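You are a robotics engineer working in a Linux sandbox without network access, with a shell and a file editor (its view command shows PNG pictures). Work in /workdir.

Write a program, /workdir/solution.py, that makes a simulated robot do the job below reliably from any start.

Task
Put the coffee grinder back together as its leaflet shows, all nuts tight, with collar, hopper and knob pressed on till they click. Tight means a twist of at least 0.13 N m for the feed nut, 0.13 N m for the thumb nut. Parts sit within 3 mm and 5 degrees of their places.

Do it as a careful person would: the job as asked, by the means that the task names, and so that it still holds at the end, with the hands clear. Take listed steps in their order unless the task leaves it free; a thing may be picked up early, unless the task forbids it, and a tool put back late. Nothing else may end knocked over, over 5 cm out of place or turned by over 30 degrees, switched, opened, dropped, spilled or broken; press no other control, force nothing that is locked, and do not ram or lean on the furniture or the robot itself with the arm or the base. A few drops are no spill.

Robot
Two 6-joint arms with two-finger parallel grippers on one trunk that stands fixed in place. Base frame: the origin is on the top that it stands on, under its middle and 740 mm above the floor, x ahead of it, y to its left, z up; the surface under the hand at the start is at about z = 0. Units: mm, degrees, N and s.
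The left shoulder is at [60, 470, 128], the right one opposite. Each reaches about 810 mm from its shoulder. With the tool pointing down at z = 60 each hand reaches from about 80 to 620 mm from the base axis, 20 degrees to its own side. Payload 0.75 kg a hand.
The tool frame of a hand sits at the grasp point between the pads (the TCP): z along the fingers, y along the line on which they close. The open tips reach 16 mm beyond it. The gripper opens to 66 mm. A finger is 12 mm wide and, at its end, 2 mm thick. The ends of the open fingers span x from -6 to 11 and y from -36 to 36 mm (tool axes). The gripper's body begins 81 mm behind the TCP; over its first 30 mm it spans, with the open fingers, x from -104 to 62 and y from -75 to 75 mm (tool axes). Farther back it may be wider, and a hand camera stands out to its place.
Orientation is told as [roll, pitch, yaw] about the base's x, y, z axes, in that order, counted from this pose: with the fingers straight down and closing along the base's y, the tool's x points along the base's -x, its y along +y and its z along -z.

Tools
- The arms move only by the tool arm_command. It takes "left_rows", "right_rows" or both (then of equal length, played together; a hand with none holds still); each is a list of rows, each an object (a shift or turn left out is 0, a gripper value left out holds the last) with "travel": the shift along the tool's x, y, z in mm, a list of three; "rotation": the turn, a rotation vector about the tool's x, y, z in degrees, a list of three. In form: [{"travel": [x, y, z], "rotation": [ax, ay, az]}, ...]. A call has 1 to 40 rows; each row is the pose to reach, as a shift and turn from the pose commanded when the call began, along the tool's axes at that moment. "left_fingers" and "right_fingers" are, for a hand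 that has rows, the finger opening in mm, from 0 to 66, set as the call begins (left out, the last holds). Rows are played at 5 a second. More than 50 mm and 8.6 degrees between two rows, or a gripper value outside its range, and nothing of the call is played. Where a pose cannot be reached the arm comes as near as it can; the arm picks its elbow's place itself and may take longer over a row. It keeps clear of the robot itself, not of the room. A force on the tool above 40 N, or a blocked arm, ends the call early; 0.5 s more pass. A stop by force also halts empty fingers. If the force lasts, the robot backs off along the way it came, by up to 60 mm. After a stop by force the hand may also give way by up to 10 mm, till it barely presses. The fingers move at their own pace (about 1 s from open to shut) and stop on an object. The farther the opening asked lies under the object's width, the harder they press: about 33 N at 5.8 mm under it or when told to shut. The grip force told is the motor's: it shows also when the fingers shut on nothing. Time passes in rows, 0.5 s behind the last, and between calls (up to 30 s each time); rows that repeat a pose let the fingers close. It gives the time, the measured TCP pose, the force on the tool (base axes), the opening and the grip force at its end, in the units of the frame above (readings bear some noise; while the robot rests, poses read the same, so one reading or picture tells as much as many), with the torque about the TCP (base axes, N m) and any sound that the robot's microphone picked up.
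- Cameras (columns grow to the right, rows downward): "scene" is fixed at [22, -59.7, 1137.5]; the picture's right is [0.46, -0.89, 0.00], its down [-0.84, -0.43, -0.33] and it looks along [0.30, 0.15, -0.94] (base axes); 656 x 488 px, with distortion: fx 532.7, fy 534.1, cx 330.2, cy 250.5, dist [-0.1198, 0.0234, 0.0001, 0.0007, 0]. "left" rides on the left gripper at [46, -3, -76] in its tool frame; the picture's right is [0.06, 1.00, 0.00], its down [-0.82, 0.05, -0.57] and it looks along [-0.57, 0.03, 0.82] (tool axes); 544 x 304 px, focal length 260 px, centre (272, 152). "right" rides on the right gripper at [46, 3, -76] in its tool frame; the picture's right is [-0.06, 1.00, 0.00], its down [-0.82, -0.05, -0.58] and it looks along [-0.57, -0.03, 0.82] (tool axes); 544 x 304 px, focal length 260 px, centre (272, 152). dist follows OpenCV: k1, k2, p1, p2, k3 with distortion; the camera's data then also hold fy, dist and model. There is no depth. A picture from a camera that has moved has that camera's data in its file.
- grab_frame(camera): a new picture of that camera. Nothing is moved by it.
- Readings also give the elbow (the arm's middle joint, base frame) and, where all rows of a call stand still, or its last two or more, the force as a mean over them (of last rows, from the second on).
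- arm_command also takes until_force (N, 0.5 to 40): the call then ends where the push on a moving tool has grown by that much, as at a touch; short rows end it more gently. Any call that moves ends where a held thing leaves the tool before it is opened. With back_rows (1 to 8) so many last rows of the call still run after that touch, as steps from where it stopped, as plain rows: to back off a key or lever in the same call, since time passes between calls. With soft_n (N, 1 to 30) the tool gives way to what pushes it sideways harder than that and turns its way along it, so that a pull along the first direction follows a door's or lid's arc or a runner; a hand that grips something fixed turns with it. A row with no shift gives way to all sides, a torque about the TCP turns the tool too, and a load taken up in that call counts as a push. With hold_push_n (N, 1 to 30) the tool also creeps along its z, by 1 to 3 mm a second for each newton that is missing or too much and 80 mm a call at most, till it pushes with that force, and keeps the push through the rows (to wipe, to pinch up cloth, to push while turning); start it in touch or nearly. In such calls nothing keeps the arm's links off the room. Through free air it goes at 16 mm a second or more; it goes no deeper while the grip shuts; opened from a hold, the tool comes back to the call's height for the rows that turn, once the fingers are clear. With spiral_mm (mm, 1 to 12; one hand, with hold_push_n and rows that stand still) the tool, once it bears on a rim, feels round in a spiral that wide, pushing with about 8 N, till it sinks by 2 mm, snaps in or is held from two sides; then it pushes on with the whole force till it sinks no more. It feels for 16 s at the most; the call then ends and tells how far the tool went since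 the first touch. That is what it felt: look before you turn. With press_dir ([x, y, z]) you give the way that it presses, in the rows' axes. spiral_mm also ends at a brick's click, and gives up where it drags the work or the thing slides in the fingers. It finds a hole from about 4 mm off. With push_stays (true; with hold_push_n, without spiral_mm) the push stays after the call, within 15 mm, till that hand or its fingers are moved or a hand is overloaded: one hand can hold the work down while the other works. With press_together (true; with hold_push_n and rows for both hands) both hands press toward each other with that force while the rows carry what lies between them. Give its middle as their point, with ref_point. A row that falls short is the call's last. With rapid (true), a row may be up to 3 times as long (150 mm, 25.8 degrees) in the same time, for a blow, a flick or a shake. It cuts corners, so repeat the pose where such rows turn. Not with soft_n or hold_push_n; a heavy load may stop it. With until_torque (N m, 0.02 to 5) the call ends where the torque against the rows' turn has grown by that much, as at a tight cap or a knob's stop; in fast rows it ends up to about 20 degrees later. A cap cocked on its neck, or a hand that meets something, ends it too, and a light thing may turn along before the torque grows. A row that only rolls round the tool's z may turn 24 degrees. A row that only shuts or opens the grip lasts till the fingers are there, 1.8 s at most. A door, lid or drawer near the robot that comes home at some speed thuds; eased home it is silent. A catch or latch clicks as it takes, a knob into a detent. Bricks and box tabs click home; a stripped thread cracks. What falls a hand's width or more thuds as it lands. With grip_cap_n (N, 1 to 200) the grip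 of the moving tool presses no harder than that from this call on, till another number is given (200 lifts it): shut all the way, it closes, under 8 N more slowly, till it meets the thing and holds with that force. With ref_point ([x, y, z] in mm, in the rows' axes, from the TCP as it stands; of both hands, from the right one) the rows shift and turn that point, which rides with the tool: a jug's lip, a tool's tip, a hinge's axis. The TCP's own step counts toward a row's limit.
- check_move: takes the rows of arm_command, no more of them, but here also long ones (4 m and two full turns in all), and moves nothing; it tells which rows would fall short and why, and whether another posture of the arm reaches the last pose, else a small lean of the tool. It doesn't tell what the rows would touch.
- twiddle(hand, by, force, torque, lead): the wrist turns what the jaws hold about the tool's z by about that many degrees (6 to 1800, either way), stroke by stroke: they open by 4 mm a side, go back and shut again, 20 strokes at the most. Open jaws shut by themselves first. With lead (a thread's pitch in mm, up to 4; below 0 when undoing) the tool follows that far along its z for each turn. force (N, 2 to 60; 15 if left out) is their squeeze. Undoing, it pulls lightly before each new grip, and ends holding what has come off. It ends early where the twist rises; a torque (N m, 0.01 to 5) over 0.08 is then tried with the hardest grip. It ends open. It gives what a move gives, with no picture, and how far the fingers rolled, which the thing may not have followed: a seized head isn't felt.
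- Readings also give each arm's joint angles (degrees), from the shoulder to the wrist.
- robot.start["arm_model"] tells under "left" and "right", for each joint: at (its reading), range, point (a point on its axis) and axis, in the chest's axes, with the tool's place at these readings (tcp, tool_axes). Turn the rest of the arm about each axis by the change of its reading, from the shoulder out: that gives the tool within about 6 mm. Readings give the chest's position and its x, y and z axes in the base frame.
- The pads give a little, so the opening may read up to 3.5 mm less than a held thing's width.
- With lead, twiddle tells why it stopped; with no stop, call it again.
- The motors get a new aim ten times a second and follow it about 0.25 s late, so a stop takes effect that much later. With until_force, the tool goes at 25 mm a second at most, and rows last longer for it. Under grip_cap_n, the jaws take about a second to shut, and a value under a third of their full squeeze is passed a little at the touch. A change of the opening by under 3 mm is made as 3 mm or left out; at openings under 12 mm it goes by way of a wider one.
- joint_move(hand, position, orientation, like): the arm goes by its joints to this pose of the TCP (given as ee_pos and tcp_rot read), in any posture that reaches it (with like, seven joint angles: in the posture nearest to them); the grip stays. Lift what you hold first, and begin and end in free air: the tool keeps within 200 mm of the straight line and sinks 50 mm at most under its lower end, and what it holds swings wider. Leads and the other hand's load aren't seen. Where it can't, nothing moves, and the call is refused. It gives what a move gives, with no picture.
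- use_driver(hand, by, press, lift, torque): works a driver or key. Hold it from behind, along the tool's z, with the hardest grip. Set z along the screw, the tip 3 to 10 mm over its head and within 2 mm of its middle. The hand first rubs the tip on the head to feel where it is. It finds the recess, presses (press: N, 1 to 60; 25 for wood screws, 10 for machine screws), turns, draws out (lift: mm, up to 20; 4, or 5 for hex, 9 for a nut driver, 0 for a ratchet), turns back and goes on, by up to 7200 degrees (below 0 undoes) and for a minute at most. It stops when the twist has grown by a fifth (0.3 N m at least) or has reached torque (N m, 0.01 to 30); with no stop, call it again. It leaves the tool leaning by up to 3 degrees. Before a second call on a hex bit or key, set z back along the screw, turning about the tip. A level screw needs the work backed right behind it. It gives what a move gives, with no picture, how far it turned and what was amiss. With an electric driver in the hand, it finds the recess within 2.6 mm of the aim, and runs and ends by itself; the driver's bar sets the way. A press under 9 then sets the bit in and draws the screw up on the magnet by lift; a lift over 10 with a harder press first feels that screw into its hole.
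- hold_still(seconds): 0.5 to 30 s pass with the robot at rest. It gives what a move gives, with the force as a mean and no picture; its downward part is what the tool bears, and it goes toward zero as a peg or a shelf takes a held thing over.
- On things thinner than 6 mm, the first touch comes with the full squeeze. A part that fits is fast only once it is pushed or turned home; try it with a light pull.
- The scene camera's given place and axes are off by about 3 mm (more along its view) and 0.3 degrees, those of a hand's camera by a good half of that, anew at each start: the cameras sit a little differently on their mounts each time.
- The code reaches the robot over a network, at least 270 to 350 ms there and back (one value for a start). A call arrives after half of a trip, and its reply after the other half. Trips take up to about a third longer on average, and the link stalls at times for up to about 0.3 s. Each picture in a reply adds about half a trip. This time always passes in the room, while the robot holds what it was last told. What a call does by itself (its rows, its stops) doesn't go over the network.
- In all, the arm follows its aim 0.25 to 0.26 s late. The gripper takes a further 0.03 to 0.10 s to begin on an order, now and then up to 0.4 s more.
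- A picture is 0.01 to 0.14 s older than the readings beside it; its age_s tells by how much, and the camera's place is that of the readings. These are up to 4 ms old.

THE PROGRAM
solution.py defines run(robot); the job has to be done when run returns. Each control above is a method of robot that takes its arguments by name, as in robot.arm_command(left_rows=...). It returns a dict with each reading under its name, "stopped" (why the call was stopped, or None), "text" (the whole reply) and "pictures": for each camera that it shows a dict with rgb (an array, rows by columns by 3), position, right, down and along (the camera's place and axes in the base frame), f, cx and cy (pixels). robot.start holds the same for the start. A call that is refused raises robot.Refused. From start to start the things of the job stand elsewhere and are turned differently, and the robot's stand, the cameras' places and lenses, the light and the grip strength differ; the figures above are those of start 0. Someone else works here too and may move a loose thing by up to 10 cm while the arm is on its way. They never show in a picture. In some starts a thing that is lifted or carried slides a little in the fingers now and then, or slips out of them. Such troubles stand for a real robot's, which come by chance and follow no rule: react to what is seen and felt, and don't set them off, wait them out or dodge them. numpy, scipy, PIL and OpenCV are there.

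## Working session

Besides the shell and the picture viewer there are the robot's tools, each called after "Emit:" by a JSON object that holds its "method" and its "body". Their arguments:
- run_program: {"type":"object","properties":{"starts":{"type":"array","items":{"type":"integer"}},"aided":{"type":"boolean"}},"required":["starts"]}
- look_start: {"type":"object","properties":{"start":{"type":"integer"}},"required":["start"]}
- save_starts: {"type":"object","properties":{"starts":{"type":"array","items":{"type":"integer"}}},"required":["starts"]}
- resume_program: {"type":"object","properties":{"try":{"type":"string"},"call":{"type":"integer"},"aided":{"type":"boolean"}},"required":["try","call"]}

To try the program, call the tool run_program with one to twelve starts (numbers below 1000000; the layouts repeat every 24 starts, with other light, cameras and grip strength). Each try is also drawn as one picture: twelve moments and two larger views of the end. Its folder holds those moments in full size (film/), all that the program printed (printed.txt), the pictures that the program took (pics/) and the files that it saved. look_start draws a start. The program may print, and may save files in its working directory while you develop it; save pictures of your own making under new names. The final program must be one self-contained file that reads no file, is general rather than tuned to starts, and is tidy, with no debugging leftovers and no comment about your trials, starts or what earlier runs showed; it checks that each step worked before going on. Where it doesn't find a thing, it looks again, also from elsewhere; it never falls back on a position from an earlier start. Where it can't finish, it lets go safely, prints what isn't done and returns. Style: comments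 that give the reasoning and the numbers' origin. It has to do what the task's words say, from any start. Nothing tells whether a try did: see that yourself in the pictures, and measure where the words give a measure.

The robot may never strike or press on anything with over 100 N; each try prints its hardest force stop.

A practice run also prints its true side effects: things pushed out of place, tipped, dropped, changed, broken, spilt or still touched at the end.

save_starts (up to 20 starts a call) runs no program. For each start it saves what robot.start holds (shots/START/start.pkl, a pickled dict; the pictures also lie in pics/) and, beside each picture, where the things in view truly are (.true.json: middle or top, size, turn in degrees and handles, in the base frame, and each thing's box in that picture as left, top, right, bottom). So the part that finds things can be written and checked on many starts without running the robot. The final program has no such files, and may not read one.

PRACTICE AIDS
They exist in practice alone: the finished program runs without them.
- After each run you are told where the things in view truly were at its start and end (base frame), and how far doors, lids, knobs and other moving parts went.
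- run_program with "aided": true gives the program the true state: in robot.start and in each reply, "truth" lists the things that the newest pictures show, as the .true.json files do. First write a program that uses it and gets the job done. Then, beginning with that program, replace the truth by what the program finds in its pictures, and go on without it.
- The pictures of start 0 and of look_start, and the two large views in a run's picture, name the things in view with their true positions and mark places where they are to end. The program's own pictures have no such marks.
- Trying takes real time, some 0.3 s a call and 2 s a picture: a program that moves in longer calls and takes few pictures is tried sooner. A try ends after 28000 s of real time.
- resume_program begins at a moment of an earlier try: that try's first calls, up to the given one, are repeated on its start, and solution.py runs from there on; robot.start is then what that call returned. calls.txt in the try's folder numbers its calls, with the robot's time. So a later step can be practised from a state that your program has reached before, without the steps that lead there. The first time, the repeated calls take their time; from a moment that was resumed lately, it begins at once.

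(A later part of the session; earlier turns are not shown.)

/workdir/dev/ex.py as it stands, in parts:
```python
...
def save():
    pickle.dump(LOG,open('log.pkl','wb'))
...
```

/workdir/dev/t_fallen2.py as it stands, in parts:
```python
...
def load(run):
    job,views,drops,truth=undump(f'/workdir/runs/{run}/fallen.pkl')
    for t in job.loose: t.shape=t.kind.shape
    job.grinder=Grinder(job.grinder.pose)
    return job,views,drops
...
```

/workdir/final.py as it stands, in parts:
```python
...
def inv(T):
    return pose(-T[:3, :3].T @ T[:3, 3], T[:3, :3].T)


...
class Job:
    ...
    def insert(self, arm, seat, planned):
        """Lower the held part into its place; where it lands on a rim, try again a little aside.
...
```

View /tmp/ends0.png

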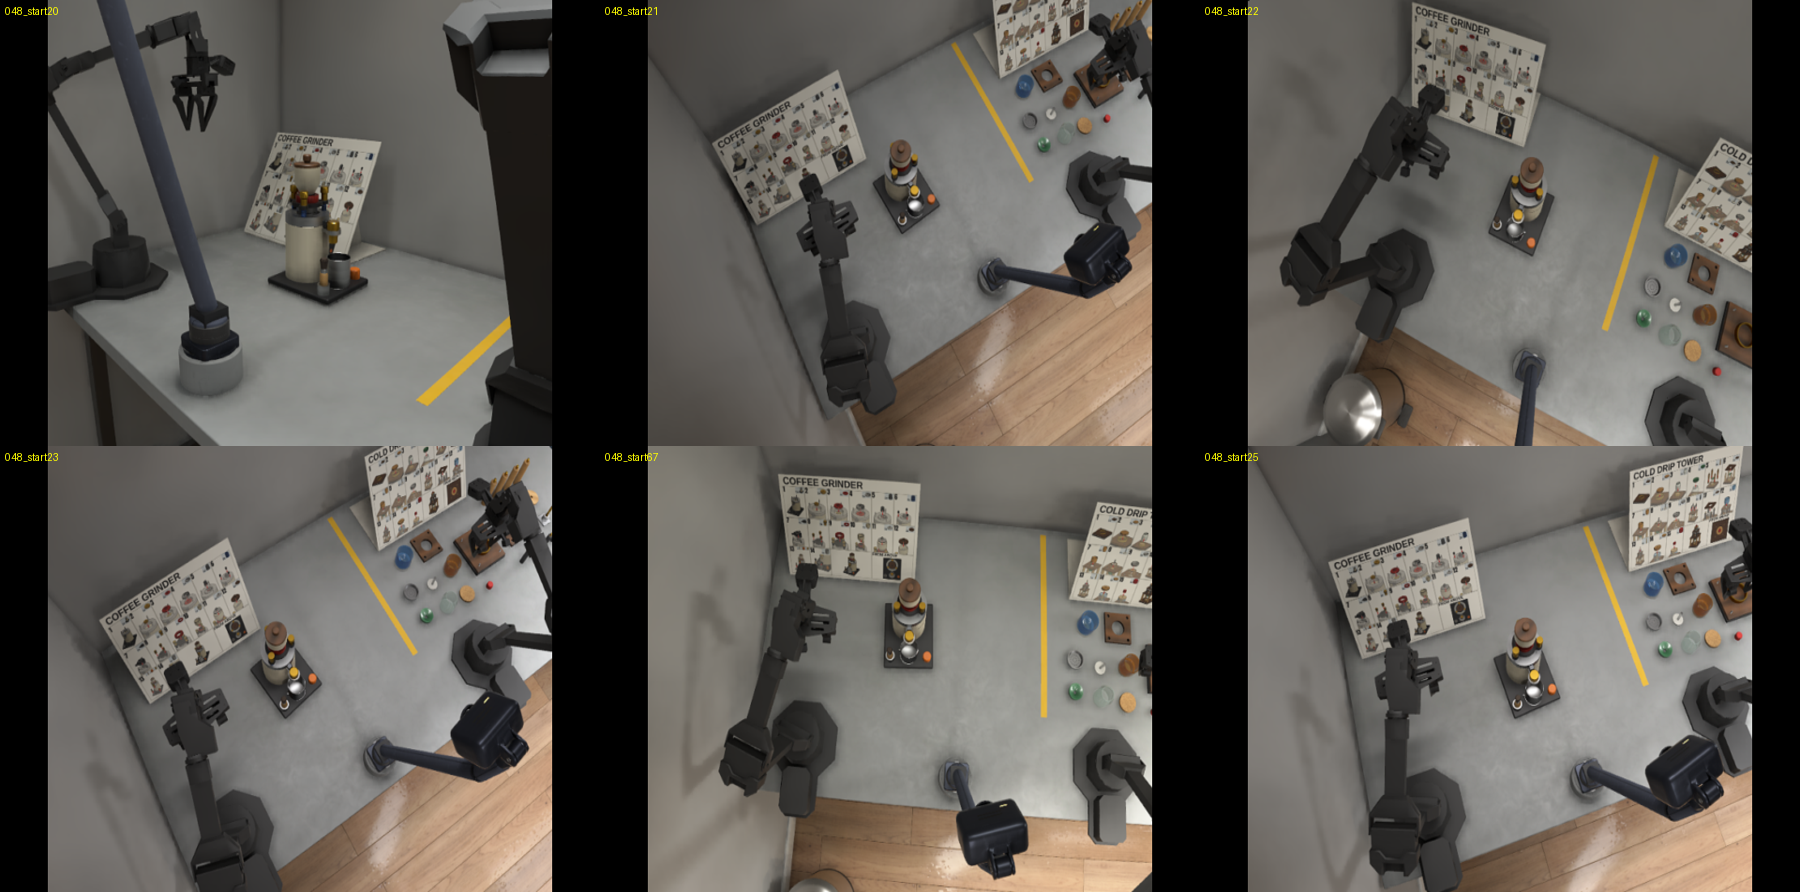

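View /tmp/ends1.png

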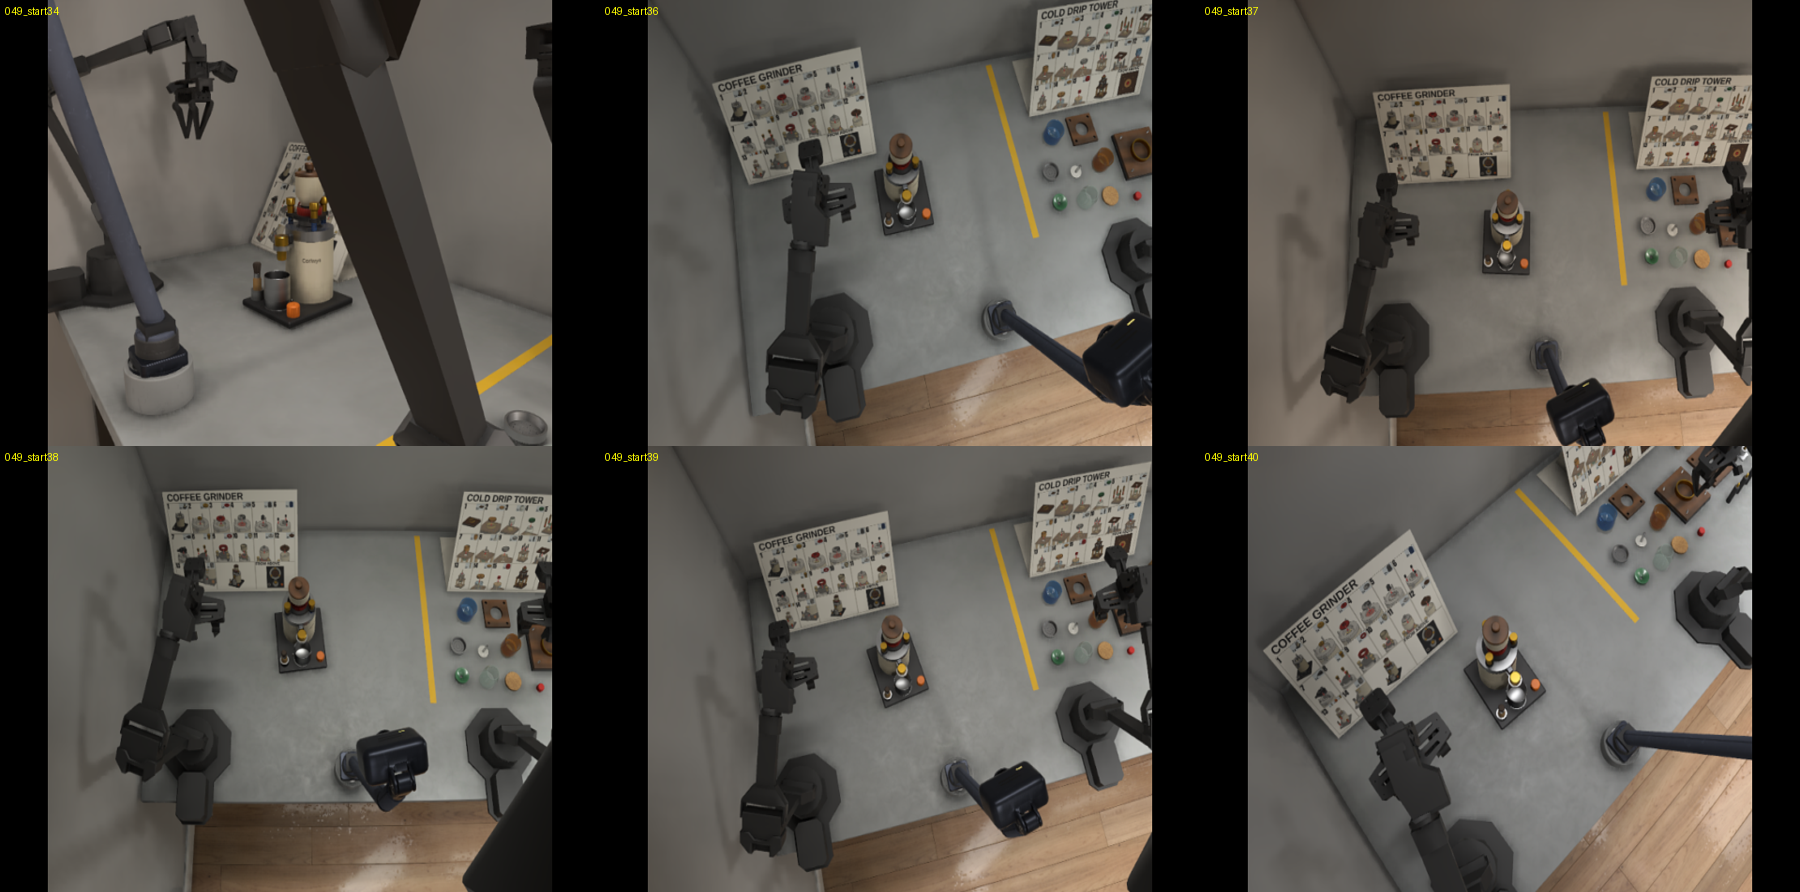

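```bash
cd /workdir; cat > /tmp/ver.py <<'E'
import sys; sys.path.insert(0,'/workdir')
import glob,json,numpy as np
from PIL import Image, ImageDraw
import final as F
axis={20:(389,165),21:(382,135),22:(390,180),23:(377,140),67:(403,170),25:(345,90),34:(391,148),36:(406,203),37:(355,104),38:(398,155),39:(371,122),40:(356,128)}
def pics(s):
    d=glob.glob(f'runs/04[89]_start{s}')[0]
    fs=sorted((f for f in glob.glob(d+'/pics/*.png') if '/000_' not in f),key=lambda f:int(f.split('/')[-1].split('_')[0]))
    out=[]
    for f in fs:
        p=json.load(open(f[:-3]+'json'));side=f.split('_')[-1][:-4];k=1 if side=='left' else -1
        C=np.column_stack([p['right'],p['down'],p['along']])
        M=np.column_stack([[.06*k,1,0],[-.82,.05*k,-.57],[-.57,.03*k,.82]])
        R=C@np.linalg.inv(M);out.append((f,side,np.array(p['position'])-R@[46,-3*k,-76]))
    return out
def tile(f,label,w=435):
    im=Image.open(f).convert('RGB').rotate(180).resize((w,w*304//544));a=np.array(im)
    if a.mean()<100: im=Image.fromarray((255*(a/255.)**.7).astype(np.uint8))
    ImageDraw.Draw(im).text((4,4),label,fill=(255,255,0));return im
def sheet(ts,cols,name):
    w,h=ts[0].size;M=Image.new('RGB',(cols*w,-(-len(ts)//cols)*h))
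    for k,t in enumerate(ts): M.paste(t,(w*(k%cols),h*(k//cols)))
    M.save(name)
guard,mis=[],[]
for s in axis:
    P=pics(s)
    over=[k for k,(f,side,t) in enumerate(P) if np.hypot(*(t[:2]-axis[s]))<25 and 255<t[2]<330 and k>60]
    # the guard's check is the last picture over the tower before the lid is fetched
    groups=np.split(over,np.flatnonzero(np.diff(over)>1)+1)
    k=groups[-2][-1];guard.append(tile(P[k][0],f'{s} #{k} z{P[k][2][2]:.0f}'))
    for k in range(36,len(P)-8):
        if all(P[j][1]=='right' and P[j][2][2]>230 for j in range(k,k+8)) and not(P[k-1][1]=='right' and P[k-1][2][2]>230) and s in (34,38,40):
            for j in (k-2,k-1): mis.append(tile(P[j][0],f'{s} #{j} tcp {P[j][2].round()}'))
sheet(guard,4,'/tmp/guard.png');sheet(mis,4,'/tmp/mis.png')
E
python /tmp/ver.py
```

```text
(no output)
```

View /tmp/guard.png

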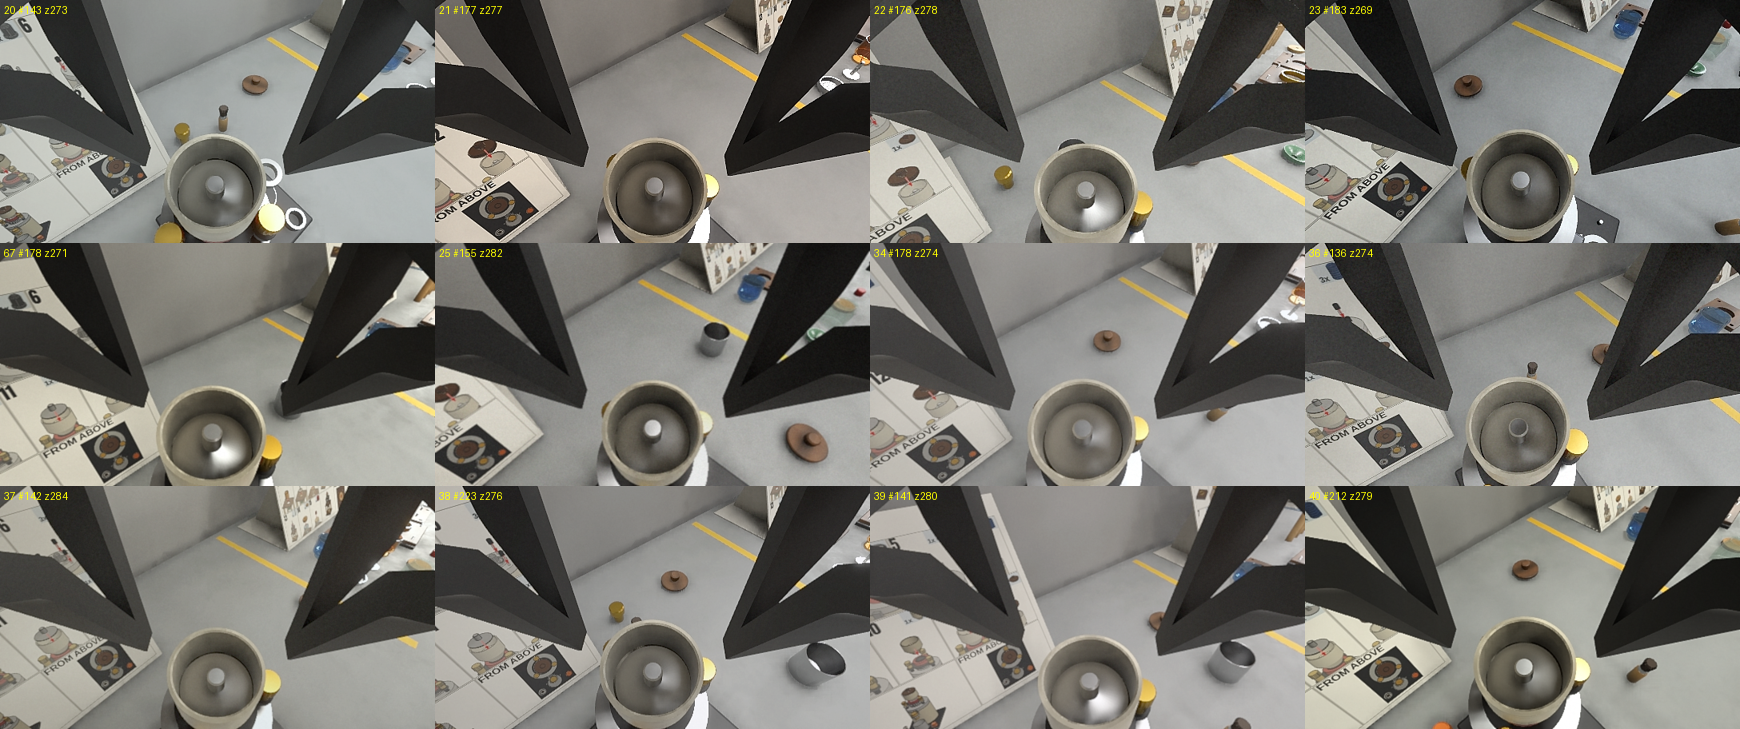

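View /tmp/mis.png

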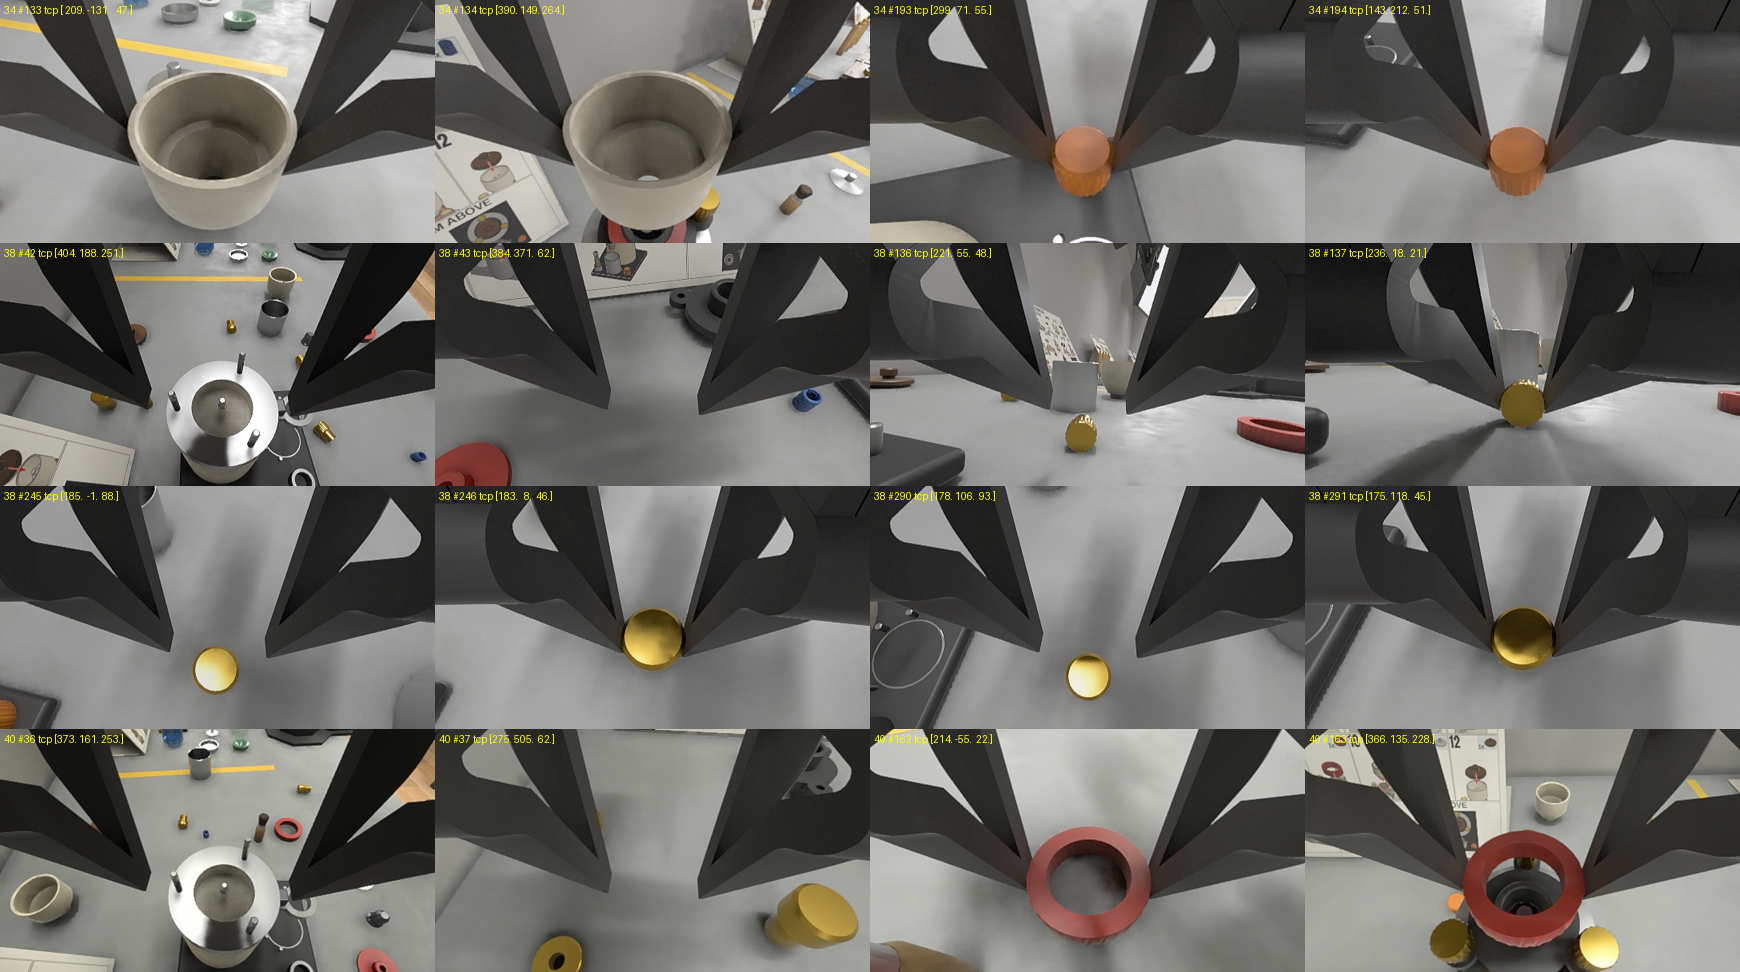

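```bash
cd /workdir; cat >> /tmp/ver.py <<'E'
ts=[]
for s in axis:
    P=pics(s);d=[np.hypot(*(t[:2]-axis[s])) for f,side,t in P]
    near=[k for k,(f,side,t) in enumerate(P) if d[k]<62 and 150<t[2]<300 and side=='left' and k>34]
    groups=[g for g in np.split(near,np.flatnonzero(np.diff(near)>1)+1)]
    low=[g for g in groups if min(P[k][2][2] for k in g)<200]
    studs=[g for g in groups if 30<d[g[0]]<62 and min(P[k][2][2] for k in g)<226 and g[0]>low[3][-1]]
    springs=[g for g in studs if len(g)<5][:3];nuts=[g for g in studs if len(g)>=5]
    collar=[g for g in groups if g[0]>nuts[2][-1] and d[g[0]]<25][0]
    for name,k in (('washer',low[0][-1]),('springs',springs[-1][-1]),('nuts',collar[0])): ts.append(tile(P[k][0],f'{s} {name} #{k}',320))
sheet(ts,6,'/tmp/hidden.png')
E
python /tmp/ver.py; cmp solution.py runs/049_start40/solution.py && cmp solution.py runs/048_start20/solution.py && echo "tested file is in place"; grep -n -i "start [0-9]\|trial\|debug\|TODO\|open(\|pickle\|truth" solution.py
```

```text
tested file is in place
Traceback (most recent call last):
  File "/tmp/ver.py", line 43, in <module>
    collar=[g for g in groups if g[0]>nuts[2][-1] and d[g[0]]<25][0]
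                                      ~~~~^^^
IndexError: list index out of range
```

View /tmp/hidden.png

```text
The path /tmp/hidden.png does not exist. Please provide a valid path.
```

```bash
cd /workdir; python - <<'E'
src=open('/tmp/ver.py').read();exec(src[:src.index('guard,mis=')])
ts=[]
for s in axis:
    P=pics(s);d=[np.hypot(*(t[:2]-axis[s])) for f,side,t in P];z=[t[2] for f,side,t in P]
    near=[k for k in range(34,len(P)) if d[k]<80 and 150<z[k]<300 and P[k][1]=='left']
    groups=[g for g in np.split(near,np.flatnonzero(np.diff(near)>1)+1) if min(z[k] for k in g)<235]
    nuts=[i for i,g in enumerate(groups) if len(g)>=5 and i>5 and d[g[-1]]>25]
    print(s,len(groups),nuts)
    holder=nuts[0]-1
    for name,k in (('washer',groups[0][-1]),('springs',groups[holder-1][-1]),('nuts',groups[nuts[-1]+1][-1])):
        im=Image.open(P[k][0]).convert('RGB').rotate(180).crop((122,84,422,304));a=np.array(im)
        im=Image.fromarray((255*(a/255.)**.7).astype(np.uint8));ImageDraw.Draw(im).text((4,4),f'{s} {name} #{k}',fill=(255,255,0));ts.append(im)
sheet(ts,6,'/tmp/hidden.png')
E
```

```text
20 12 [8, 9, 10]
21 12 [8, 9, 10]
22 12 [8, 9, 10]
23 12 [8, 9, 10]
67 12 [8, 9, 10]
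25 12 [8, 9, 10]
34 12 [8, 9, 10]
36 12 [8, 9, 10]
37 12 [8, 9, 10]
38 13 [8, 9, 10]
39 12 [8, 9, 10]
40 14 [8, 9, 10]
```

View /tmp/hidden.png

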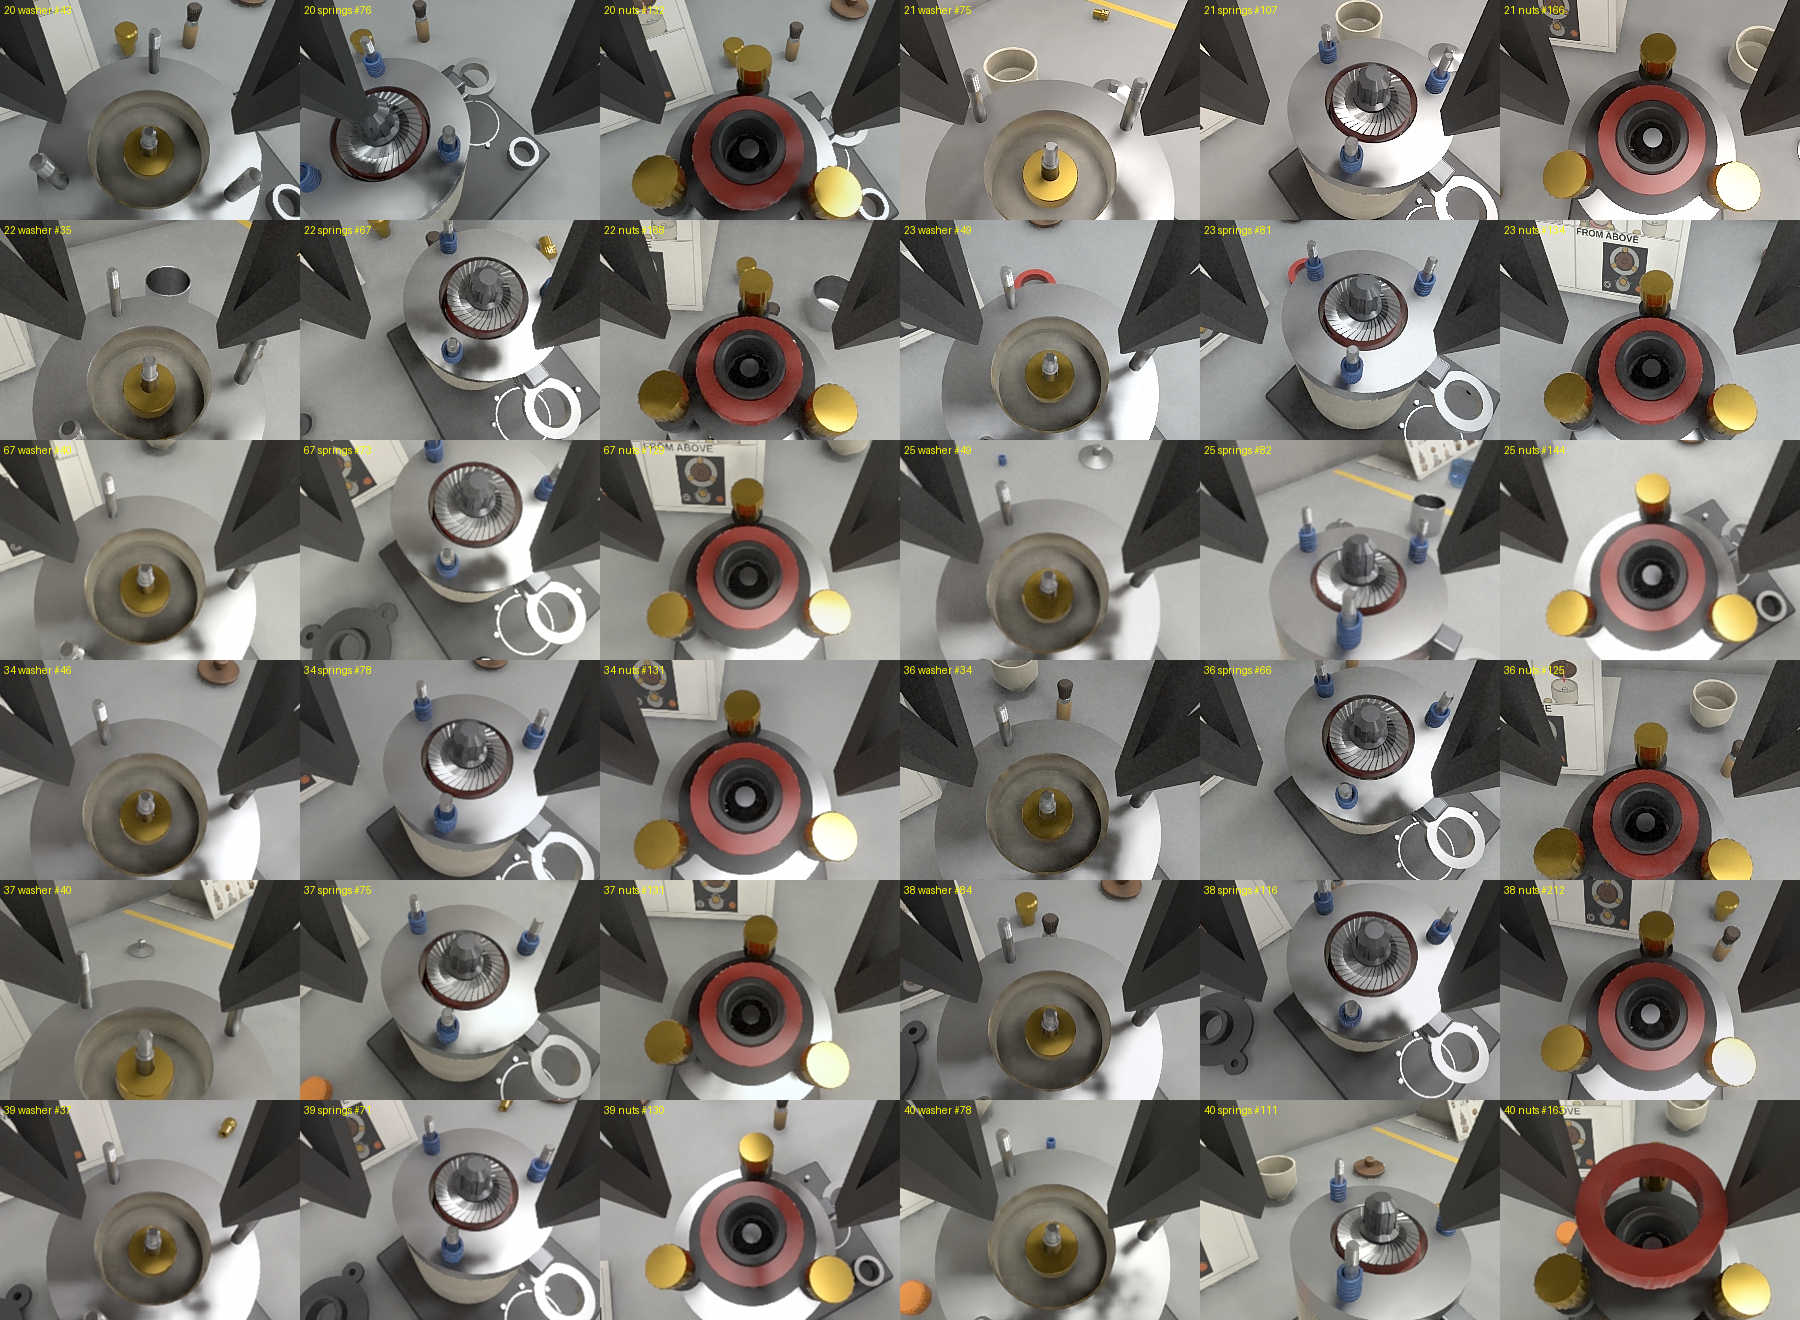

